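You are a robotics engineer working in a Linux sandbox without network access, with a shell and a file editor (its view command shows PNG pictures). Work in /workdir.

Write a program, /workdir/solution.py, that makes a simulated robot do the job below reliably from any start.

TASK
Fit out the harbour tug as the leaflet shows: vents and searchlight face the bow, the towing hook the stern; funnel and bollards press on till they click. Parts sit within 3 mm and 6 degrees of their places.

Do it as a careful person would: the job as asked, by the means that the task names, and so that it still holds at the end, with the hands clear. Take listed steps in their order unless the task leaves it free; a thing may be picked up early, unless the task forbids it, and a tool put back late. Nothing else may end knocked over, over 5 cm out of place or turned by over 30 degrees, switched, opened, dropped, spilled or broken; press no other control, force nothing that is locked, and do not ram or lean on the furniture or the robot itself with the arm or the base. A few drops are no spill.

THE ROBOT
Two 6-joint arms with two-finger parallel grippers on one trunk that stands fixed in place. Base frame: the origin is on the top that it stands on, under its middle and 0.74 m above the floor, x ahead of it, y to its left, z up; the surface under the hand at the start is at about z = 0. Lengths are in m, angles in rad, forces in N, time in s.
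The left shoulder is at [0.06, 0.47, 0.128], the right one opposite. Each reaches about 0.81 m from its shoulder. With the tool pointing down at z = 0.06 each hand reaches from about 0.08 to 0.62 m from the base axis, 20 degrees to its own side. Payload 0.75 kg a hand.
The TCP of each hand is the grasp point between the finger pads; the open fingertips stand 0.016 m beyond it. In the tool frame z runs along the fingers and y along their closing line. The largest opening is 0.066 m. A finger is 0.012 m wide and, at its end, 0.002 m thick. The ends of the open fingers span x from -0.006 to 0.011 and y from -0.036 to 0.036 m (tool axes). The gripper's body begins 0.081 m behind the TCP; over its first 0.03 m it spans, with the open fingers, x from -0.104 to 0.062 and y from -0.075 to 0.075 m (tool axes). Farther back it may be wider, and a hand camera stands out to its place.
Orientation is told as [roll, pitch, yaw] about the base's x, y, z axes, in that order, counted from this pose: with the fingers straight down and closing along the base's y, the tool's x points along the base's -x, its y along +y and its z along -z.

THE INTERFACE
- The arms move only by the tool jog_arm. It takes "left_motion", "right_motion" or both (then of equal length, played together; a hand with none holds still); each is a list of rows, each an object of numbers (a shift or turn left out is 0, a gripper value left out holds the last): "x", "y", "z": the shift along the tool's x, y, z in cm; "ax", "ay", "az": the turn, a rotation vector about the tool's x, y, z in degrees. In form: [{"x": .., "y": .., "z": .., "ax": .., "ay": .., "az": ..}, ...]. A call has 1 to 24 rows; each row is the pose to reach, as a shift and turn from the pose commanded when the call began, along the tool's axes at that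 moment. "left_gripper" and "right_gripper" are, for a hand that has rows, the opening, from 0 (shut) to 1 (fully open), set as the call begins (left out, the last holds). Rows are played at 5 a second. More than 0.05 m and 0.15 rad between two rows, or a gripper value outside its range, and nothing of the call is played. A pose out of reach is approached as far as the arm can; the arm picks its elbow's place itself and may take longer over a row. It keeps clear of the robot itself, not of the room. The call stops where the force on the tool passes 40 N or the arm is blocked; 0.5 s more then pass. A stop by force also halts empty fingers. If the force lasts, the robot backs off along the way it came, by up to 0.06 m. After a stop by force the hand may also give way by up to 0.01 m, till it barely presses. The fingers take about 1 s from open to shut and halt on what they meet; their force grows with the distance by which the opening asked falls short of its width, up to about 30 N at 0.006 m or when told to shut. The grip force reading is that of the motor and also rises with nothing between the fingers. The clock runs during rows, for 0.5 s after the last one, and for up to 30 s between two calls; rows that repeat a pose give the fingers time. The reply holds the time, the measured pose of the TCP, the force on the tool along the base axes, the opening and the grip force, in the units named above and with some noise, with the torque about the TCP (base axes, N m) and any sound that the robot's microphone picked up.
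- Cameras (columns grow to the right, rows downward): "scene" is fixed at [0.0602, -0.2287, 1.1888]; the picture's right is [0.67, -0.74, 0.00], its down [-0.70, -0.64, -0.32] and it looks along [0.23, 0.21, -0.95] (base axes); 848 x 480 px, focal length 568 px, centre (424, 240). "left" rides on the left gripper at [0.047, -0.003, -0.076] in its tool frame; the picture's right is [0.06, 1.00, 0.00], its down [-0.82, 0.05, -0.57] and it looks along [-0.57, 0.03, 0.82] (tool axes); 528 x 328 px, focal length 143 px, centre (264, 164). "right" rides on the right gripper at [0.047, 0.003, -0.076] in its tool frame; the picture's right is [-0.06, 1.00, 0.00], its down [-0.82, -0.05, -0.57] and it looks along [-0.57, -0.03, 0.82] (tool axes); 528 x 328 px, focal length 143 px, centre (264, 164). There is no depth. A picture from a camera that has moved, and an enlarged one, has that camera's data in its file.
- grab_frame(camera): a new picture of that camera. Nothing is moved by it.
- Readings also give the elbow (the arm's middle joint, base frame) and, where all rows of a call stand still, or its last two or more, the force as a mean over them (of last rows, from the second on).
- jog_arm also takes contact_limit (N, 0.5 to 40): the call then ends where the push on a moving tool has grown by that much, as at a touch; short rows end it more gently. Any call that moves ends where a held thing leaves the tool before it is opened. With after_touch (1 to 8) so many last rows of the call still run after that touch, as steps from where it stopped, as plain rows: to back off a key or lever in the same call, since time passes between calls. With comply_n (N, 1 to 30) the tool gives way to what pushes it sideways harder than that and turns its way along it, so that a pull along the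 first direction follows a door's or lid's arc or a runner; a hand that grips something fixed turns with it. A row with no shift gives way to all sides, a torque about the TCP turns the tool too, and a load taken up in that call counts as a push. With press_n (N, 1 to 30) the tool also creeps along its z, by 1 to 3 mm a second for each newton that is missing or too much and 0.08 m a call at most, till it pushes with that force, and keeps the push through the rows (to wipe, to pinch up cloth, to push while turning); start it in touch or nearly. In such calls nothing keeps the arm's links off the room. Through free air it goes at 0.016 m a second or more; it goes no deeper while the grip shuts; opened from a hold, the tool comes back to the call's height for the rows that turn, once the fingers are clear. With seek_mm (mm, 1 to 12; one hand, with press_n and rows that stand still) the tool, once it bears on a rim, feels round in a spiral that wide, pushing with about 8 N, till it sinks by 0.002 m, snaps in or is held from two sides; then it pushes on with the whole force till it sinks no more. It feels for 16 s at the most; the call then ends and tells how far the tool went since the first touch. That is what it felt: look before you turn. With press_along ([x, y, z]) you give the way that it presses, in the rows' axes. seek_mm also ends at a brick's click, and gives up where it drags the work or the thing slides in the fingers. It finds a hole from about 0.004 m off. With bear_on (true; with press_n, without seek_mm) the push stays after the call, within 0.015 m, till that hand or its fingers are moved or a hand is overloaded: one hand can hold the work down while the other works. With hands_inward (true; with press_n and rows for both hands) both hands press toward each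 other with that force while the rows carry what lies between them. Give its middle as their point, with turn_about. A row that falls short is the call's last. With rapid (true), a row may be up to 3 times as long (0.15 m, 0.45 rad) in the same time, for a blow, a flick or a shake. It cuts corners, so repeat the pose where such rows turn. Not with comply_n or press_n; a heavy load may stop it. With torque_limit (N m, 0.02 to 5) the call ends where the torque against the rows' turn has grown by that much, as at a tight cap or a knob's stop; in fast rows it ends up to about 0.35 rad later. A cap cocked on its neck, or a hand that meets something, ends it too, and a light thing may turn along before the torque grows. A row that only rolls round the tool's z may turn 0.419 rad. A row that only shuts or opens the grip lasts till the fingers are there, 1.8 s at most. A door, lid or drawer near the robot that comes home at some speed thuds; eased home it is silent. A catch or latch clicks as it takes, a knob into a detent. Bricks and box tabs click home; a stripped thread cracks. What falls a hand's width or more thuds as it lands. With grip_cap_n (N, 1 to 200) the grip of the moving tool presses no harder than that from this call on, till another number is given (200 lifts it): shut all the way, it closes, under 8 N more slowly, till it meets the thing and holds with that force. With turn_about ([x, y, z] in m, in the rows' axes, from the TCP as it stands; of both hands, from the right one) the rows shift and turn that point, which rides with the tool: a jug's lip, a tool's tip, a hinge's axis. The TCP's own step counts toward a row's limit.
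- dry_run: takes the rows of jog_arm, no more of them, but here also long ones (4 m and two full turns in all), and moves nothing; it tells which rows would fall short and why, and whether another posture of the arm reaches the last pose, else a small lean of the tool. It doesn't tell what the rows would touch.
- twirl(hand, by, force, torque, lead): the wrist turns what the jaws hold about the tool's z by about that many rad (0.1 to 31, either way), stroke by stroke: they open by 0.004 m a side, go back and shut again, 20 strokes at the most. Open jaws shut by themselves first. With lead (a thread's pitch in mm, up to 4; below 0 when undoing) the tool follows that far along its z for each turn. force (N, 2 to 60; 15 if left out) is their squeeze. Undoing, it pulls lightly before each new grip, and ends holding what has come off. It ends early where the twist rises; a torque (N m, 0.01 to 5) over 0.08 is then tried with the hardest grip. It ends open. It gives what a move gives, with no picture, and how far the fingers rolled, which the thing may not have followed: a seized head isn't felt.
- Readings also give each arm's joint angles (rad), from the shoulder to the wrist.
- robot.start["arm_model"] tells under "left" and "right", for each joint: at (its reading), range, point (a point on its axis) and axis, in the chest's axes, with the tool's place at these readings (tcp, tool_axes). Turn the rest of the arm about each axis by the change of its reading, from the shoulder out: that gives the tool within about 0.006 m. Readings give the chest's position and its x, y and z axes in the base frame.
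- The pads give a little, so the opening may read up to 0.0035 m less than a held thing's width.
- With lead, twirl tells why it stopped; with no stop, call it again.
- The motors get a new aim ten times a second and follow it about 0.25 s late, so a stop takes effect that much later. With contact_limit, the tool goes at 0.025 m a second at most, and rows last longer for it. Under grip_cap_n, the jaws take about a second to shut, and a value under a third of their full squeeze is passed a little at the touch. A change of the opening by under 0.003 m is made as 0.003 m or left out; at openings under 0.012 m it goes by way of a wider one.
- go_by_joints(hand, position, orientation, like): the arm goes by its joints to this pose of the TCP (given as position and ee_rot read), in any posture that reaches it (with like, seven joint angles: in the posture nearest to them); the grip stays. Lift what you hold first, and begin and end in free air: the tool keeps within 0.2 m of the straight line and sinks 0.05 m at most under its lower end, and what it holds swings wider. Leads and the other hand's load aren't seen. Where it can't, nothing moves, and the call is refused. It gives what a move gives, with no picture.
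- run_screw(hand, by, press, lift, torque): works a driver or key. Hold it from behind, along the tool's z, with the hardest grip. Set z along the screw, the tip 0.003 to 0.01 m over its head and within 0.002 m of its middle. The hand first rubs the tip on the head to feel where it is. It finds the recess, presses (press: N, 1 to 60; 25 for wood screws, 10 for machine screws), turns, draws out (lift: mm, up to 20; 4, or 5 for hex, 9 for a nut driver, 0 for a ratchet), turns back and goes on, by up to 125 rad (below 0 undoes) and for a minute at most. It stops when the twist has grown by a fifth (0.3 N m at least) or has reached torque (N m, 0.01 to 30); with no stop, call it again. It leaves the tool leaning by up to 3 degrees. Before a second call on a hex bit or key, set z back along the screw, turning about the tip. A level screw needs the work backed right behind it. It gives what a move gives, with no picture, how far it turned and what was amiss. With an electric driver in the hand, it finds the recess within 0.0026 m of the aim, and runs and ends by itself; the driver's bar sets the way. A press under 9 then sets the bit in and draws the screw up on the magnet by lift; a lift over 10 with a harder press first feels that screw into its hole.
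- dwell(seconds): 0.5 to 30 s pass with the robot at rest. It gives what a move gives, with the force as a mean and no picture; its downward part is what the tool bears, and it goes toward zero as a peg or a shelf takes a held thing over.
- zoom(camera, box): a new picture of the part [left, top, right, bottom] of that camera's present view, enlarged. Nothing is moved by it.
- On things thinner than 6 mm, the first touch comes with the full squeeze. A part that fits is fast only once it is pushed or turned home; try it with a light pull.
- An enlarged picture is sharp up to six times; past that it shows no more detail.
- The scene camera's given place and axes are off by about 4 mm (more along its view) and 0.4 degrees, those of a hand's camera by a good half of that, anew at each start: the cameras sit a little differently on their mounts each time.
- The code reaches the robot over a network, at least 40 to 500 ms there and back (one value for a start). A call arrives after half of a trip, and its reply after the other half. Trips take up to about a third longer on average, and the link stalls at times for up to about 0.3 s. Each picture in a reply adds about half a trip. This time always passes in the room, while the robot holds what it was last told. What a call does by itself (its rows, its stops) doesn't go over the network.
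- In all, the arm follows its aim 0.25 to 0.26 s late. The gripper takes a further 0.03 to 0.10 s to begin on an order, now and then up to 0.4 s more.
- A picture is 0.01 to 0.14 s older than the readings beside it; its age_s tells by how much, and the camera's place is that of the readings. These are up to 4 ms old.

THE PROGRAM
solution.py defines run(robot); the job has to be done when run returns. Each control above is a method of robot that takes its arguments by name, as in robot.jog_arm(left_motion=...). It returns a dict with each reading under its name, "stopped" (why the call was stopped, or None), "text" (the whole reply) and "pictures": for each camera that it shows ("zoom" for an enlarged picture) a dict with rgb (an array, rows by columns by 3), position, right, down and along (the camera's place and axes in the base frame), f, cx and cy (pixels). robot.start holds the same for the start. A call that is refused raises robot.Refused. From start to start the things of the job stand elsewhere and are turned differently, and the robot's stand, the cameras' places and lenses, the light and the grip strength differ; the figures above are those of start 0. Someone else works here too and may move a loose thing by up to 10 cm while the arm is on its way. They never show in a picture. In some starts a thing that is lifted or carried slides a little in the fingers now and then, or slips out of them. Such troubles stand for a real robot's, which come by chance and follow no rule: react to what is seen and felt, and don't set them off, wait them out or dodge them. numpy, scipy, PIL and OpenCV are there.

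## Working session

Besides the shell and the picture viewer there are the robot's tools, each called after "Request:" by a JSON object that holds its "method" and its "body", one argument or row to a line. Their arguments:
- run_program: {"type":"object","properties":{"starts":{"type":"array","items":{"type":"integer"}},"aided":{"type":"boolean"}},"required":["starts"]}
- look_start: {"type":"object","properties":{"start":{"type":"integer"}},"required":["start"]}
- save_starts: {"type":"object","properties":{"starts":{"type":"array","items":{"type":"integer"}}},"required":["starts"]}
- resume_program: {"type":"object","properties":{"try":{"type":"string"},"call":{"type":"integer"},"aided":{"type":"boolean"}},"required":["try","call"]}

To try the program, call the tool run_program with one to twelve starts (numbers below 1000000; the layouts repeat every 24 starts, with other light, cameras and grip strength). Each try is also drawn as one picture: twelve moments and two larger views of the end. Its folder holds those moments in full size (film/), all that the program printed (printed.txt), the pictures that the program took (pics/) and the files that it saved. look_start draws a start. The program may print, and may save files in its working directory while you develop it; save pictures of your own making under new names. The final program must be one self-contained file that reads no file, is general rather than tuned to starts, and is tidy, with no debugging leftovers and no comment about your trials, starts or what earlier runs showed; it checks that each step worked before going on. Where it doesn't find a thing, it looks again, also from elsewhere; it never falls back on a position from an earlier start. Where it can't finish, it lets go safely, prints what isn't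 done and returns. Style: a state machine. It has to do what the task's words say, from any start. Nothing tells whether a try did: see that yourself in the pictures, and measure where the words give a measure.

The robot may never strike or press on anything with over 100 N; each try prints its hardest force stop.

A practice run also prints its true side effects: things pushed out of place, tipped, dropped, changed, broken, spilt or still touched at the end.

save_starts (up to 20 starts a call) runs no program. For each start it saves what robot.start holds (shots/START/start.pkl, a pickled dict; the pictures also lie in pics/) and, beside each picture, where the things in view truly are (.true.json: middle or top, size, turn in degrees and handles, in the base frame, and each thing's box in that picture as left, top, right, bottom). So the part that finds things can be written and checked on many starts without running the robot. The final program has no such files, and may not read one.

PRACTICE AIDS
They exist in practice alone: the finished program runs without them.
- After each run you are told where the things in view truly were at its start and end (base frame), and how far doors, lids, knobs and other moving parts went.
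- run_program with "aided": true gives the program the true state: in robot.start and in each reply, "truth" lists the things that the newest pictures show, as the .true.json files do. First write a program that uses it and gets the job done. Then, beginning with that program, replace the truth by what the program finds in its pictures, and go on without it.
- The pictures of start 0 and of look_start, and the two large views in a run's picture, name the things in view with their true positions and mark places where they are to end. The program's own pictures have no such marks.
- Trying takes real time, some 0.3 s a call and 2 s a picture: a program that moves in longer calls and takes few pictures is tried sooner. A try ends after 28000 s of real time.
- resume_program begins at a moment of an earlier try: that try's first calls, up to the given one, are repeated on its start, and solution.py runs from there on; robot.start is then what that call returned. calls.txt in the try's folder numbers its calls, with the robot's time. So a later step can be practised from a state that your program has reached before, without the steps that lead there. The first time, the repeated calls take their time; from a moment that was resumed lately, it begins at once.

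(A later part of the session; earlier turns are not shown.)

```bash
cd /workdir && cat src/l_job.py
```

```text
# ---------------------------------------------------------------- the job


class Job:
    """The state machine: each state does one step, checks it, and gives the next state."""

    MOST_TRIES, MOST_PRESSES, MOST_SEARCHES, MOST_TROUBLES = 16, 3, 4, 40
    BUILT_OVER = (2, 3, 7, 8)

    def __init__(self, robot):
        self.rig = Rig(robot, self.hear)
        self.site = Site(self.rig)
        self.arms = list(self.rig.arms.values())
        self.slot = self.move = self.thing = self.arm = self.seat = self.hunch = None
        self.most_fitted = self.tries = self.misses = self.searches = self.troubles = self.repeats = self.pecks = 0
        self.upset = self.quitting = False
        self.stations, self.fits, self.last_seen = [], [], None

    def hear(self, snapped):
        """Notes that the clicking part nearest to a hand has snapped home, or has popped off again."""
        def distance(slot):
            return min(gap(arm.pose(), self.site.place_of(slot))[0] for arm in self.arms)
        if self.site.hull_start is not None:
            slot = min((slot for slot in self.site.slots if slot.kind.clicks), key=distance)
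            slot.clicked, slot.reviewed = snapped, False

    def wake(self):
        for arm in self.arms:
            arm.take_up()
        for arm in self.arms:
            park(self.site, arm)
        return self.find_hull

    def find_hull(self):
        """Looks for the hull from above, or else with the hands' cameras."""
        site = self.site
        if site.find_hull(self.rig.shoot("scene")):
            return self.measure
        for arm in self.arms:
            travel(site, arm, arm.chain.solve(tool_at([0.33, arm.chain.base[1, 3] / 4, 0.3], 0))[0])
            if site.find_hull(self.rig.shoot(arm.side)):
                return self.measure
        return self.give_up

    def measure(self):
        """Finds the leaflet's stand, and how the arms' readings are off."""
        site = self.site
        for arm in self.arms:
            park(site, arm)
        shot = self.rig.shoot("scene")
        site.find_leaflet(shot)
        site.learn_from_hull(self.rig.shoot("scene", apply(site.hull(), HULL.box), 0.03))
        for arm in self.arms:
            calibrate(site, arm)
            park(site, arm)
        site.find_leaflet(shot)
        self.last_seen = site.hull()[:3, 3]
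        return self.survey

    def survey(self):
        """Looks over the whole table from above."""
        site = self.site
        for arm in self.arms:
            park(site, arm)
        site.unseen = table_points(site)
        scan(site, "scene", self.upset)
        return self.inspect

    def inspect(self):
        """Takes a hand's camera to one part that is unsure, or to one place that has been hidden."""
        site = self.site
        unsure = [thing for thing in site.loose() if thing.wants_a_look()]
        if unsure:
            thing = min(unsure, key=lambda thing: min(np.linalg.norm(thing.middle() - arm.pose()[:3, 3]) for arm in self.arms))
            arm = look_at(site, thing.skin(), 0.19 + 0.05 * bool(site.missing()), [thing], thing.eyes)
            thing.eyes.append(self.rig.eye(arm.side if arm else "scene")[:3, 3])
        elif site.missing() and len(site.unseen):
            near = np.linalg.norm(site.unseen[:, None] - site.unseen, axis=2) < 0.07
            best = np.argmax(near.sum(1) / (0.3 + np.linalg.norm(site.unseen - self.last_seen, axis=1)) ** 4)
            arm = look_at(site, site.unseen[near[best]], 0.25)
            site.unseen = site.unseen[np.linalg.norm(site.unseen - site.unseen[best], axis=1) > 0.03]
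        else:
            return self.choose
        if arm:
            scan(site, arm.side, self.upset)
        return self.inspect

    def look_about(self):
        """Looks for a part near the hand, when it isn't where it was thought to be."""
        site, thing = self.site, self.thing
        if thing in site.things:
            site.things.remove(thing)
        self.last_seen = thing.middle()
        self.stations = deck_stations(site, self.last_seen, 0.16) if self.last_seen[2] > 0.07 else []
        scan(site, self.arm.side, self.upset)
        return self.search_deck

    def search_deck(self):
        """Looks for missing parts on one stretch of the deck."""
        site = self.site
        if not site.missing():
            return self.inspect
        if not self.stations:
            return self.survey
        points = self.stations.pop(0)
        arm = look_at(site, points, 0.2, [slot.thing for slot in site.fitted()], slant=0.25 * self.searches)
        if arm:
            site.learn_from_hull(self.rig.zoom(arm.side, *CLEAR_OF_FINGERS))
            take_stock_aboard(site, self.rig.shoot(arm.side, points, 0.02))
        return self.search_deck

    def choose(self):
        """Turns to the next slot, once the parts that it would cover have had a second look."""
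        site, self.thing, self.move = self.site, None, None
        slot = next((slot for slot in site.slots if not slot.thing), None)
        due = [done for done in site.fitted() if not done.reviewed
               and (not slot or done.step < slot.step and (done.step in self.BUILT_OVER or done.wants_click()))]
        if self.quitting or not slot and not due:
            return self.finish
        self.slot = due[0] if due else slot
        if due:
            return self.review
        if slot.kind in site.missing() and self.searches < self.MOST_SEARCHES:
            self.searches, self.upset = self.searches + 1, True
            self.stations = deck_stations(site, self.last_seen, 1.0)
            return self.search_deck
        if any(thing.wants_a_look() for thing in site.loose(slot.kind)):
            return self.inspect
        self.tries = 1 if len(site.fitted()) > self.most_fitted else self.tries + 1
        self.most_fitted = max(self.most_fitted, len(site.fitted()))
        return self.plan_move if site.loose(slot.kind) and self.tries <= self.MOST_TRIES else self.give_up

    def plan_move(self):
        """Plans the next move: one that keeps a later part within reach, or else one for the slot."""
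        site, kind, move = self.site, self.slot.kind, None
        for thing in site.loose() if self.slot.step > 2 else ():
            if not move and not thing.vetted and thing.kind is not kind:
                move = forestall(site, thing)
                thing.vetted = not move or self.tries > 5
        if not move:
            self.misses += 1
            move, cost, self.slot = plan(site, kind)
            for thing in site.loose(kind) if cost > 3 * EASY_COST else ():
                other = make_room(site, thing) or (None if move else fetch(site, thing))
                if other:
                    move = other
                    break
            if not move or self.misses % 4 == 0:
                things = [move.thing] if move else site.loose(kind)
                move = next(filter(None, (shove_aside(site, thing) for thing in things if not thing.aboard())), move)
        if not move:
            for thing in site.loose(kind):
                thing.sure, thing.eyes = thing.aboard(), []
            return self.inspect
        self.move, self.thing, self.arm, self.repeats, self.hunch = move, move.thing, move.arm, 0, None
        return self.shove if isinstance(move, Shove) else self.approach

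    def shove(self):
        """Slides a part that the fingers can't get round to a freer place."""
        site, thing, arm, take = self.site, self.thing, self.arm, self.move.take
        go_above(site, take, take.empty, take.opening)
        before = thing.middle()
        if look_again(site, self.rig.shoot(arm.side, thing.corners(), 0.03), thing):
            if np.linalg.norm(thing.middle() - before) > 5 * MM:
                return self.choose
            self.upset = True
            for shift in [0.01 * unit(take.empty), 0 * UP] + take.loaded:
                go(arm, shifted(take.tool, shift), 0.008)
        return self.look_about

    def approach(self):
        """Takes the hand near the part, and has a last look at how that lies."""
        site, thing, move, planned = self.site, self.thing, self.move, self.move.take
        go_above(site, planned, planned.empty, planned.opening)
        held, room = inverse(thing.pose) @ planned.tool, Room(site.solids([thing]))
        tight = room.for_hand(planned.tool[None], planned.opening)[0]
        if not look_again(site, self.rig.shoot(self.arm.side, thing.corners(), 0.03), thing):
            return self.look_about
        tool, room = thing.pose @ held, Room(site.solids([thing]))
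        take = Stance(room, thing.kind, thing.pose).best_access(self.arm, tool[None], [planned.grip], move.width)
        self.repeats += 1
        if not take or take.cost > planned.cost + EASY_COST or self.repeats > 3:
            shift, turn = gap(tool, planned.tool)
            if shift > 4 * MM or turn > 5 * DEG or room.for_hand(planned.tool[None], planned.opening)[0] < tight - 3 * MM:
                return self.choose
            planned.tool = shifted(planned.tool, apply(tool, PAD[:3, 3]) - apply(planned.tool, PAD[:3, 3]))
            return self.pick
        shift, turn = gap(shifted(take.tool, take.empty), shifted(planned.tool, planned.empty))
        move.take = take
        return self.approach if shift > 0.012 or turn > 0.15 else self.pick

    def pick(self):
        thing, arm, take = self.thing, self.arm, self.move.take
        go(arm, shifted(take.tool, take.empty))
        if not grasp(take, thing, self.move.width):
            self.upset = True
            arm.shunned.append(take.tool)
            arm.set_fingers(take.opening)
            go(arm, shifted(take.tool, take.empty))
            return self.look_about
        thing.holder, arm.load, self.repeats = arm, thing, 0
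        for shift in take.loaded:
            go(arm, shifted(take.tool, shift))
        return self.carry

    def carry(self):
        """Takes the part to just over its target, or over the open table if it sits badly in the fingers."""
        move, arm = self.move, self.arm
        self.repeats += 1
        leave = self.repeats < 5 and move.target.access_with(arm, self.thing.grip, move.width)
        if not leave or leave.cost > move.leave.cost + 2 * EASY_COST:
            move.target, leave = place_for_load(self.site, arm, move.width) or way_back(self.site, move)
        move.leave = leave
        go_above(self.site, leave, leave.loaded[-1])
        return self.align

    def align(self):
        """Looks at how the part sits in the fingers, and at where it is to go."""
        site, move, arm, thing = self.site, self.move, self.arm, self.thing
        if is_empty(arm, move.width):
            raise Trouble("the part is gone from the fingers")
        study_grip(site, arm)
        shift, turn = gap(move.leave.grip, thing.grip)
        if (shift > 4 * MM or turn > 6 * DEG) and self.repeats < 6:
            return self.carry
        self.seat = move.leave.tool @ move.leave.grip
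        if move.target.seated:
            self.seat = study_ground(site, arm, self.slot) @ inverse(move.target.pose) @ self.seat
            self.hunch, self.pecks = (self.hunch, self.pecks) if self.hunch else (Hunch(), 0)
            return self.insert
        take_stock(site, self.rig.shoot(arm.side, apply(self.seat, thing.model.box), 0.04))
        room, leave = Room(site.solids()), move.leave
        if min(room.for_load(self.seat[None], thing.model), room.for_hand(leave.tool[None], leave.opening)) < LEAST_ROOM:
            self.repeats = max(self.repeats, 5)
            return self.carry if self.repeats < 8 else self.set_down
        return self.set_down

    def set_down(self):
        thing, arm = self.thing, self.arm
        tool = self.seat @ inverse(thing.grip)
        go(arm, shifted(tool, 0.008 * UP))
        bear_down(arm, shifted(tool, -MM * UP), 1.0, 0.006)
        thing.pose, thing.cov = self.seat, level_doubt(self.seat, 3, 0.5, 0.4, 4)
        thing.moves, thing.vetted, thing.holder = thing.moves + 1, True, None
        self.let_go(0.0)
        return self.choose

    def insert(self):
        """Makes one try at the seat; after a miss the grip is looked at anew."""
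        site, thing, arm, slot = self.site, self.thing, self.arm, self.slot
        self.pecks += 1
        if try_seat(site, arm, slot, self.seat, self.hunch, 5.0 if thing.kind.clicks else 5.0 + min(2 * self.tries, 8)):
            site.fit_into(slot, thing)
            self.fits = []
            self.let_go(1.5)
            return self.verify
        study_grip(site, arm)
        shift, turn = gap(self.move.leave.grip, thing.grip)
        if self.pecks % 6 and shift < 4 * MM and turn < 6 * DEG:
            return self.insert
        go(arm, shifted(arm.pose(), 0.02 * UP))
        arm.take_up()
        if self.pecks >= 12 + 2 * min(self.tries, 4):
            arm.shunned.append(self.move.leave.tool)
            self.repeats = 5
        return self.carry

    def let_go(self, force):
        """Centres the part, opens the fingers while it bears on its seat with a force, and draws the hand away."""
        arm, leave = self.arm, self.move.leave
        nudge = np.clip(1.5 * (self.seat - arm.pose() @ self.thing.grip)[:3, 3], -MM, MM) * [1, 1, 0]
        arm.load, self.misses = None, 0
        arm.slide(shifted(arm.pose(), nudge), push=-force * UP)
        here = arm.pose()
        arm.set_fingers(leave.opening)
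        if gap(here, arm.pose())[0] > 1.5 * MM:
            ease_to(arm, here, (1.0, 1.0, 1.0), 2)
        go(arm, shifted(here, leave.empty))

    def review(self):
        """Goes for a second look at a fitted part, from a side that shows its height."""
        site, thing = self.site, self.slot.thing
        self.thing, self.slot.reviewed, thing.eyes, self.fits = thing, True, [], []
        if not seen_aslant(site, self.arm, thing):
            self.arm = look_at(site, thing.skin(), 0.18, [thing], slant=0.7) or self.arm
        return self.verify

    def verify(self):
        """Looks whether the part sits in its place, and again from elsewhere if it doesn't seem to."""
        site, thing, slot = self.site, self.thing, self.slot
        if self.fits:
            self.arm = look_at(site, thing.skin(), 0.17, [thing], thing.eyes, 0.6) or self.arm
        self.seat = study_ground(site, self.arm, slot)
        shot = self.rig.shoot(self.arm.side, apply(self.seat, thing.model.box), 0.014)
        fit, seated = study_seated(site, shot, thing, self.seat)
        thing.eyes.append(shot.pose()[:3, 3])
        self.fits.append(fit)
        if not seated:
            if len(self.fits) == 1 and self.move and not borne_out(fit):
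                return self.feel
            return self.verify if len(self.fits) < 3 else self.mend
        play = np.clip((inverse(self.seat) @ fit.pose)[:3, 3], -MM, MM) * [0.6, 0.6, 0]
        thing.pose, self.searches = site.place_of(slot) @ frame(play), 0
        return self.press if slot.wants_click() and slot.presses < self.MOST_PRESSES else self.choose

    def feel(self):
        """Shuts the fingers that have just let go of a part, in case it has stayed on one of them."""
        thing, arm = self.thing, self.arm
        arm.set_fingers(0.0)
        if is_empty(arm, self.move.width):
            arm.set_fingers(self.move.leave.opening)
            return self.verify
        self.slot.clear()
        thing.slot, thing.holder, arm.load, self.repeats = None, arm, thing, 0
        return self.carry

    def mend(self):
        """Decides what is to be done about a part that isn't in its place."""
        thing, slot, fit = self.thing, self.slot, max(self.fits, key=lambda fit: fit.support)
        if borne_out(fit) and on_its_stud(thing.kind, self.seat, fit.pose) and slot.presses < 2 and thing.votes.argmax() == 0:
            return self.press
        slot.clear()
        thing.slot, self.upset = None, True
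        if not borne_out(fit):
            return self.look_about
        thing.pose = fit.pose
        thing.face_as_seen()
        thing.cov = level_doubt(thing.pose, 1, 1, 2, 2)
        return self.choose

    def press(self):
        """Presses a part home with the shut fingertips."""
        site, thing, slot = self.site, self.thing, self.slot
        slot.presses, thing.eyes, self.fits, self.move = slot.presses + 1, [], [], None
        access = way_to_press(site, thing)
        if access:
            self.arm = arm = access.arm
            go_above(site, access, access.empty, 0.0)
            top = apply(study_ground(site, arm, slot), thing.kind.crown)
            tool = shifted(access.tool, top - apply(thing.pose, thing.kind.crown))
            ease_to(arm, shifted(tool, (thing.kind.entry + 3 * MM) * UP), (0.8, 0.8, 1.5), 3)
            bear_down(arm, tool, 4.0)
            press_home(arm, slot, 28 + 2 * slot.presses if thing.kind.clicks else 20)
            go(arm, shifted(tool, 0.01 * UP))
            go(arm, shifted(tool, access.empty))
            arm.set_fingers(FULL_OPENING / 2)
            if slot.wants_click():
                arm.shunned.append(access.tool)
        return self.verify

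    def recover(self):
        """Gets the arms going again after a step went wrong."""
        site, arm, thing = self.site, self.arm, self.thing
        self.troubles += 1
        self.quitting |= self.troubles > self.MOST_TROUBLES
        if self.troubles > self.MOST_TROUBLES + 6:
            return self.report
        if arm and arm.load:
            self.rig.call("dwell", seconds=1.0)
            if is_empty(arm, self.move.width):
                thing.pose, thing.holder, arm.load = arm.pose() @ thing.grip, None, None
                return self.find_dropped
        for one in self.arms:
            if one.adrift:
                back_off(site, one)
        if arm and arm.load:
            arm.shunned.append(self.move.leave.tool)
            self.repeats = max(self.repeats, 5 * self.quitting)
            return self.carry
        if self.quitting:
            return self.finish
        if self.last_seen is None:
            return self.find_hull if site.hull_start is None else self.measure
        if thing and thing.slot:
            return self.verify
        if self.move:
            self.move.arm.shunned.append(self.move.take.tool)
        return self.inspect

    def find_dropped(self):
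        """Frees the hand from which a part has slipped; over its seat, the part may have fallen into place."""
        thing, arm, slot = self.thing, self.arm, self.slot
        self.upset = True
        self.site.things.remove(thing)
        for one in self.arms:
            back_off(self.site, one)
        arm.set_fingers(FULL_OPENING)
        if not self.move.target.seated or np.linalg.norm((thing.pose - self.move.target.pose)[:2, 3]) > 0.01:
            return self.look_about
        self.site.things.append(thing)
        self.site.fit_into(slot, thing)
        self.fits, self.move = [], None
        return self.verify

    def give_up(self):
        self.quitting = True
        return self.finish

    def finish(self):
        for arm in self.arms:
            park(self.site, arm)
        return self.report

    def report(self):
        undone = [slot.kind.name + (" (no click was heard)" if slot.thing else "")
                  for slot in self.site.slots if not slot.thing or slot.wants_click()]
        print("Not fitted: " + ", ".join(undone) if undone else "The tug is fitted out.")


def run(robot):
    job = Job(robot)
    state = job.wake
    while state:
        try:
            state = state()
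        except (Trouble, ValueError, IndexError, cv2.error):
            state = job.recover
```

```bash
cd /workdir && cat src/i_find.py
```

```text
# ---------------------------------------------------------------- finding parts in pictures

WORK_AREA = np.array([[-0.065, -0.56], [0.68, 0.56]])
DECK_POINTS = np.array([[x, y, DECK + 1] for x in range(-180, 180, 6) for y in range(-48, 49, 6)
                        if (abs(y) < 30 if abs(x) > 100 else abs(y) > 33)]) * MM
SURE_VOTES = 8.0


def on_table(points):
    return ((points[..., :2] > WORK_AREA[0]) & (points[..., :2] < WORK_AREA[1])).all(-1)


def level_doubt(T, shift, height, tilt, turn):
    """The covariance of a pose from deviations (mm, degrees) along and about the base's axes."""
    carry = adjoint(frame(axes=T[:3, :3].T))
    return carry @ spread([shift, shift, height], [tilt, tilt, turn]) @ carry.T


def swept(points, shifts):
    """The x, y and z of the points after each of the shifts."""
    return np.float32(points.T.copy())[:, None] + np.float32(shifts.T.copy())[:, :, None]


class Spot:
    """A place where a picture shows something unknown: a convex outline at the height of a low part."""

    def __init__(self, outline):
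        self.outline, self.middle = outline, (outline.min(0) + outline.max(0)) / 2
        self.radius = np.linalg.norm(outline - self.middle, axis=1).max()


class Search:
    """Tells parts from the bare table in one picture; but names the known things that are to be looked for too."""

    level, ground, doubt = 0.0, (0, 0, -0.1), (2, 0.3, 0.3, 6)

    def __init__(self, site, shot, but=()):
        self.site, self.shot, self.but, self.likenesses = site, shot, list(but), {}
        self.refresh()
        tint = np.log((self.view.image + 10) / (self.grey() + 10))
        self.tint = np.stack([tint[..., 0] - tint[..., 1], tint[..., 2] - tint[..., 1], tint.mean(2)])
        self.bare = np.maximum(self.likeness(self.ground), 0.3)

    def grey(self):
        """The table's colour in this picture, or in the camera's last one that showed enough of it."""
        enough = self.free.mean() > 0.1
        if enough or self.shot.camera not in self.site.greys:
            pixels = self.view.image[(self.free > 0) | (not enough)][::7]
            dull = np.ptp(pixels, axis=1) / (pixels.mean(1) + 1)
            self.site.greys[self.shot.camera] = np.median(pixels[dull <= np.percentile(dull, 55)], 0)
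        return self.site.greys[self.shot.camera]

    def shows_ground(self, points):
        free = (np.abs(points[..., :2] - WORK_AREA.mean(0)) < np.ptp(WORK_AREA, axis=0) / 2 + 0.03).all(-1)
        free[free] = ~self.view.blockers.hides(points[free], self.view.pose[:3, 3], 2 * MM)
        return free

    def refresh(self):
        """Works out anew where the picture shows the ground, as far as the known things go."""
        self.view = self.site.view(self.shot, self.but)
        pixels = np.stack(np.meshgrid(*[np.arange(1.5, size, 4) for size in self.view.shape]), -1)
        free = self.shows_ground(self.view.on_level(pixels, self.level))
        self.free = cv2.resize(free.astype(np.uint8), tuple(self.view.shape), interpolation=cv2.INTER_NEAREST)

    def likeness(self, colour):
        if colour not in self.likenesses:
            (red, blue, light), depth = self.tint, float(np.hypot(*colour[:2]))
            share = np.clip((red * colour[0] + blue * colour[1]) / (depth ** 2 + 1e-6), 0.55, 1.2)
            off = ((red - share * colour[0]) ** 2 + (blue - share * colour[1]) ** 2) / (0.06 + 0.1 * depth) ** 2
            light = np.maximum(light, colour[2]) if colour == COLOURS["black"] else light
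            self.likenesses[colour] = np.exp(-0.5 * (off + (light - colour[2]) ** 2 / (0.4 + 0.4 * min(depth, 0.5)) ** 2))
        return self.likenesses[colour]

    def hints(self, names):
        """For each colour, how much more each pixel is like it than like the ground."""
        return np.array([self.likeness(COLOURS[name]) - self.bare for name in names])

    def scale(self, point):
        """Pixels to the metre at a point."""
        return self.view.f / max((point - self.view.pose[:3, 3]) @ self.view.pose[:3, 2], 0.03)

    def spots(self):
        """The places on the table where there are edges or colours that nothing known accounts for."""
        sharp = self.view.edge_field(1).max(0) > 50
        odd = (np.hypot(self.tint[0], self.tint[1]) > 0.25) | (self.tint[2] > 0.35)
        marks = (sharp | odd) * cv2.erode(self.free, np.ones((3, 3)))
        _, labels, stats, _ = cv2.connectedComponentsWithStats(cv2.morphologyEx(marks, cv2.MORPH_CLOSE, np.ones((5, 5))))
        spots = []
        for label in np.nonzero(stats[1:, cv2.CC_STAT_AREA] > 12)[0] + 1:
            pixels = cv2.convexHull(np.argwhere(labels == label)[:, ::-1].astype(np.float32))[:, 0]
            spot = Spot(self.view.on_level(pixels, 0.012))
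            if on_table(spot.middle) and min(cv2.minAreaRect(pixels)[1]) > 4 * MM * self.scale(spot.middle):
                spot.marks = stats[label, cv2.CC_STAT_AREA] / self.scale(spot.middle) ** 2
                spots.append(spot)
        return sorted(spots, key=lambda spot: -spot.marks)

    def spot_of(self, thing):
        corners = thing.corners()
        corners[:, 2] = np.minimum(corners[:, 2], 0.05)
        return Spot(self.view.on_level(self.view.project(corners), 0.012))

    def judge(self, kind, fit):
        """Adds to a fit how well the colours agree, how much of the part shows, and what it explains in all."""
        eye = apply(inverse(fit.pose), self.view.pose[:3, 3])
        points, colours = kind.model.surface(eye)
        points = apply(fit.pose, points)
        seen = self.view.sees(points)
        length = fit.count * 3.0 / self.scale(fit.pose[:3, 3]) / MM
        fit.kind, fit.shown, fit.traced, fit.tinted, fit.score = kind, seen.mean(), (fit.support - 0.3) * length, 0.0, 0.0
        if seen.any():
            names, which = np.unique(colours[seen], return_inverse=True)
            local = apply(inverse(self.view.pose), points[seen]).T
            fit.tinted = self.view.look_up(np.array([self.likeness(COLOURS[name]) for name in names]), which, local).mean()
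            hint = self.view.look_up(self.hints(names), which, local).mean()
            fit.score = (fit.support - 0.35 + 0.6 * hint) * length
        return fit

    def confirm(self, kind, T, cov):
        """Fits a part near a pose."""
        return self.judge(kind, locate(kind.model, self.view, T, cov + self.shot.doubt(T), 3.0, 1500))

    def vote(self, thing, T, cov):
        """Adds how well the picture bears out each facing of a part that stands at about a pose."""
        if len(thing.votes) > 1 and T[2, 2] > 0.95:
            thing.votes += [self.confirm(thing.kind, T @ facing, cov).score for facing in thing.kind.facings]

    def guesses(self, kind, rest, spot):
        """The likeliest poses of a part that lies in a certain way at a spot."""
        view, model, scale = self.view, kind.model, self.scale(spot.middle)
        radius = np.linalg.norm(apply(rest, model.points)[:, :2], axis=1).max()
        step = max(radius / 9, 1.3 / scale, spot.radius / 25, 1.3 * MM)
        span = np.arange(0, spot.radius + 0.6 * radius, step)
        shifts = np.stack(np.meshgrid(*[np.r_[-span[:0:-1], span]] * 2, [0.0]), -1).reshape(-1, 3)
        centre = view.on_level(view.project(spot.middle), self.level + min(apply(rest, model.centre)[2], 0.025))
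        centre[2] = self.level
        period = 2 * np.pi / (kind.turns if abs(rest[2, 2]) > 0.99 else 1)
        names = sorted(set(model.colours) - {""})
        layers = self.hints(names) * self.free
        into_view = inverse(view.pose)
        shifts = shifts @ view.pose[:3, :3]

        def colour_scores(layers, T, shifts, most):
            points, colours = model.surface(apply(inverse(T), view.pose[:3, 3]))
            some = slice(None, None, len(points) // most + 1)
            places = swept(apply(into_view @ T, points[some]), shifts)
            return view.look_up(layers, np.searchsorted(names, colours[some]), places).mean(1)

        inside = cv2.fillConvexPoly(np.zeros_like(self.free), cv2.convexHull(np.int32(view.project(spot.outline))), 1)
        likely = (layers + self.bare) * (inside & self.free)
        rough = np.max([colour_scores(likely, frame(centre, rot_z(yaw)) @ rest, shifts, 25)
                        for yaw in np.arange(0, period, np.pi / 4)], 0)
        if rough.max() < 0.15:
            return []
        shifts = shifts[np.argsort(-rough)[:250]]
        first = shifts[:30].mean(0)
        centre, shifts = centre + view.pose[:3, :3] @ first, shifts - first
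        blur = 2 * int(0.8 * step * scale + 0.5) + 1
        field = (view.edge_field(blur) - 35) * (self.free > 0)
        found = []
        for yaw in np.arange(0, period - 1e-6, period / np.ceil(period / min(1.8 * step / radius, 0.27))):
            T = frame(centre, rot_z(yaw)) @ rest
            trace = view.outline(model, T, max(3.0, radius * scale / 9), blocked=False)
            edges = view.look_up(field, trace.directions(), swept(apply(trace.local, trace.points), shifts))
            scores = edges @ trace.shares() / 100 + 0.6 * colour_scores(layers, T, shifts, 50)
            found.append((scores.max(), yaw, shifted(T, view.pose[:3, :3] @ shifts[scores.argmax()])))
        peaks = [entry for before, entry, after in zip(found[-1:] + found, found, found[1:] + found[:1])
                 if entry[0] >= max(before[0], after[0], 0.05)]
        return [(score, T) for score, _, T in peaks]

    def recognise(self, kinds, spot, any_way=False):
        """The fits of parts at a spot, the best first."""
        fits = []
        for kind in kinds:
            found = [entry for rest in (kind.rests if any_way else kind.usual) for entry in self.guesses(kind, rest, spot)]
            found.sort(key=lambda entry: -entry[0])
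            fits += [self.confirm(kind, T, level_doubt(T, *self.doubt)) for score, T in found[:4] if score > 0.6 * found[0][0]]
        return sorted(fits, key=lambda fit: -fit.score)


class DeckSearch(Search):
    """Looks for parts that have come to lie on the hull, at about a level and maybe tilted."""

    ground, doubt = (0.185, -0.36, 0.0), (2, 5, 8, 8)

    def __init__(self, site, shot, level):
        self.level = level
        super().__init__(site, shot)

    def grey(self):
        points = apply(self.site.hull(), DECK_POINTS)
        column, row = np.int32(self.view.project(points[self.view.sees(points, 0.0)]) + 0.5).T
        if len(row) < 15:
            return self.site.greys[self.shot.camera]
        return (np.median(self.view.image[row, column], 0) + 10) / [1.37, 1.137, 0.793] - 10

    def shows_ground(self, points):
        floors = [HULL] + [slot.thing for slot in self.site.fitted() if slot.step < 4]
        free = (np.abs(apply(inverse(self.site.hull()), points) - HULL.centre) < HULL.size / 2 + 0.015)[..., :2].all(-1)
        free[free] = ~Cover(self.site.blockers(self.shot, floors)).hides(points[free], self.view.pose[:3, 3], MM)
        return free

    def spots(self):
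        """Squares that cover the deck, as far as the picture shows it."""
        square = np.array([[-1, -1, 0], [1, -1, 0], [1, 1, 0], [-1, 1, 0]]) * 0.03
        spots = [Spot(apply(self.site.hull(), square + [x, y, self.level + 0.012]))
                 for x in np.arange(-0.192, 0.22, 0.05) for y in (-0.045, 0.0, 0.045)]
        return [spot for spot in spots if self.view.frames(spot.middle[None], 20).all()]

    def settled(self, fit):
        """The fit's pose, moved along the line of sight till the part rests on something; None if it can't."""
        model = fit.kind.model
        shifts = np.outer(np.arange(-15, 15, 0.5) * MM, unit(apply(fit.pose, model.centre) - self.view.pose[:3, 3]))
        free = Room(self.site.solids()).for_load(frames(fit.pose[:3, 3] + shifts, fit.pose[:3, :3]), model) > -MM
        return shifted(fit.pose, shifts[free][-1]) if free.any() and not free[-1] else None


def alike(kind, A, B):
    """Whether two poses of a part are much the same, but for its equal turns."""
    turn = min(gap(A, B @ equal)[1] for equal in kind.equals)
    return turn < 0.5 and np.linalg.norm(apply(A, kind.model.centre) - apply(B, kind.model.centre)) < 0.4 * kind.model.size.max()


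def plain(fit):
    return fit.support > 0.55 and fit.tinted > 0.25 and fit.shown > 0.6


def likely(fit):
    return fit.support > 0.5 and fit.tinted > (0.25 if fit.support < 0.75 else 0.12) and fit.score > 20


def borne_out(fit):
    """Whether a fit bears out a part that was known to be there."""
    return likely(fit) or fit.support > 0.62 and fit.traced > 25


def take_stock(site, shot, any_way=False, keep=()):
    """Brings the list of loose parts, other than those to keep, in line with a picture."""
    search, doubted = Search(site, shot), []
    for thing in site.loose():
        if thing not in keep and search.view.frames(thing.skin()).mean() > 0.95:
            search.view = site.view(shot, [thing])
            fit = search.confirm(thing.kind, thing.pose, thing.cov)
            if thing.sure and borne_out(fit):
                if shot.arm and plain(fit):
                    thing.pose = fit.pose
            elif fit.shown > min(thing.shown, 0.6):
                site.things.remove(thing)
                doubted.append(thing)
    tried = []
    while True:
        search.refresh()
        spots = [search.spot_of(thing) for thing in doubted]
        spots = [spot for spot in search.spots() + spots if search.view.frames(spot.middle[None], 25).all()
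                 and all(np.linalg.norm(spot.middle - middle) > 0.006 for middle in tried)]
        if not spots or len(tried) > 12:
            return
        tried.append(spots[0].middle)
        fits = search.recognise(site.wanted(), spots[0], any_way or any(thing.fallen() for thing in doubted))
        fits = [fit for fit in fits if likely(fit) and not site.occupied(fit)]
        if fits and (plain(fits[0]) or fits[0].kind in site.missing()):
            best = fits[0]
            rivals = [fit.score for fit in fits if fit.kind is not best.kind or not alike(best.kind, fit.pose, best.pose)]
            thing = Thing(best.kind, best.pose, level_doubt(best.pose, 2, 0.5, 0.4, 3))
            former = [old for old in doubted if old.kind is best.kind and np.linalg.norm(old.middle() - thing.middle()) < 0.04]
            doubted = [old for old in doubted if old not in former]
            thing.shown, thing.eyes = best.shown, sum((old.eyes for old in former), [])
            thing.sure = bool(shot.arm) and plain(best) and max(rivals, default=0) < 0.86 * best.score
            thing.votes[0] = SURE_VOTES * thing.sure
            unmoved = [old for old in former if old.sure and np.linalg.norm(old.middle() - thing.middle()) < 4 * MM]
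            site.add(unmoved[0] if unmoved and not thing.sure else thing)


def take_stock_aboard(site, shot):
    """Lists the missing parts that a picture shows lying on the hull or on its hatches."""
    fits = []
    for level in (DECK * MM - 0.004, 0.103)[:1 + any(slot.step > 2 for slot in site.fitted())]:
        search = DeckSearch(site, shot, level)
        fits += [(fit, search) for spot in search.spots() for fit in search.recognise(site.missing(), spot, True) if plain(fit)]
    for fit, search in sorted(fits, key=lambda found: -found[0].score):
        pose = search.settled(fit) if likely(fit) and fit.kind in site.missing() and not site.occupied(fit) else None
        if pose is not None:
            thing = Thing(fit.kind, pose, level_doubt(pose, 2, 1.5, 4, 4))
            thing.sure = True
            site.add(thing)


def look_again(site, shot, thing):
    """Corrects the pose of a part, and of those beside it, by a close picture; tells whether it may still be there."""
    search, kind = Search(site, shot, [thing]), thing.kind
    best = search.confirm(kind, thing.pose, thing.cov)
    if not thing.aboard():
        for fit in search.recognise([kind], search.spot_of(thing), thing.fallen()):
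            if fit.score > (1.05 if alike(kind, fit.pose, thing.pose) else 1.2) * best.score and not site.occupied(fit, [thing]):
                best = fit
    if not borne_out(best):
        return best.shown < 0.45
    thing.votes *= alike(kind, best.pose, thing.pose)
    thing.pose = min(best.pose @ kind.equals, key=lambda pose: gap(pose, thing.pose)[1])
    search.vote(thing, thing.pose, thing.cov)
    if thing.votes.argmax():
        thing.face_as_seen()
        thing.pose = search.confirm(kind, thing.pose, thing.cov).pose
    take_stock(site, shot, keep=[thing])
    return True


def scan(site, camera, any_way=False):
    """Looks over the table with one camera, and more closely at whatever is unknown or unsure."""
    rig = site.rig
    wide = Search(site, rig.shoot(camera))
    eye, framed = wide.view.pose[:3, 3], []
    clear = wide.view.sees(site.unseen, 0.012, 20) & (np.linalg.norm(site.unseen - eye, axis=1) < wide.view.f / 380)
    site.unseen = site.unseen[~clear]
    spots = [spot for spot in wide.spots() if site.missing() and wide.scale(spot.middle) > 300]
    if camera in rig.arms:
        spots += [wide.spot_of(thing) for thing in site.loose() if not thing.sure and unit(eye - thing.middle())[2] > 0.8
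                  and site.view(wide.shot, [thing]).sees(thing.skin()).mean() > 0.5]
    for spot in spots:
        if not any(view.frames(spot.outline, 25).all() for view in framed):
            shot = rig.shoot(camera, np.r_[spot.outline, spot.outline + 0.015 * UP], 0.025, 6.0)
            take_stock(site, shot, any_way)
            framed.append(shot.sight())


def table_points(site):
    """Points all over the bare table, a little above it."""
    steps = [np.arange(low + 0.02, high - 0.04, 0.02) for low, high in WORK_AREA.T]
    grid = np.stack(np.meshgrid(*steps, [0.01]), -1).reshape(-1, 3)
    if site.leaflet is not None:
        local = apply(inverse(site.leaflet), grid)
        grid = grid[(local[:, 0] < 0) | (np.abs(local[:, 1]) > 0.21)]
    return grid[Cover(site.solids()).distance(grid, 0.02) > 0.008]


def deck_stations(site, point, reach):
    """Points round each of the stretches of the deck that lie within reach of a point, the nearest first."""
    corners = np.array([[x, y, z] for x in (-0.07, 0, 0.07) for y in (-0.06, 0, 0.06) for z in (0.085, 0.11)])
    stations = [apply(site.hull(), corners + [x, 0, 0]) for x in (-0.155, -0.05, 0.055, 0.16)]
    distances = [np.linalg.norm((points.mean(0) - point)[:2]) for points in stations]
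    return [stations[k] for k in np.argsort(distances) if distances[k] < reach]


def look_at(site, points, distance, but=(), earlier=(), slant=0.0):
    """Takes a hand's camera to a good view of the points, at about a slant and unlike earlier ones; tells the arm."""
    middle, cover = (points.min(0) + points.max(0)) / 2, Cover(site.solids(but))
    ways = [rot_z(turn + lean) @ rot_y(lean) @ UP for lean in (0.1, 0.35, 0.6, 0.85) for turn in np.arange(6) * np.pi / 3]
    merits = [(~cover.hides(points, middle + distance * way)).mean() - 0.3 * (1 + 4 * slant) * (np.arccos(way[2]) - slant) ** 2
              - 0.5 * sum(unit(eye - middle) @ way > 0.93 for eye in earlier) for way in ways]
    for k in np.argsort(merits)[::-1]:
        choices = [(effort(arm.joints(), posture) + 8 * np.linalg.norm(middle - arm.chain.base[:3, 3]), arm, posture)
                   for arm in site.rig.arms.values() if not arm.load
                   for posture in viewpoints(site, arm, middle + distance * ways[k], middle)[:1]]
        for _, arm, posture in sorted(choices, key=lambda choice: choice[0]):
            if route(site, arm, posture, FULL_OPENING) is not None:
                travel(site, arm, posture, FULL_OPENING)
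                return arm
    return None
```

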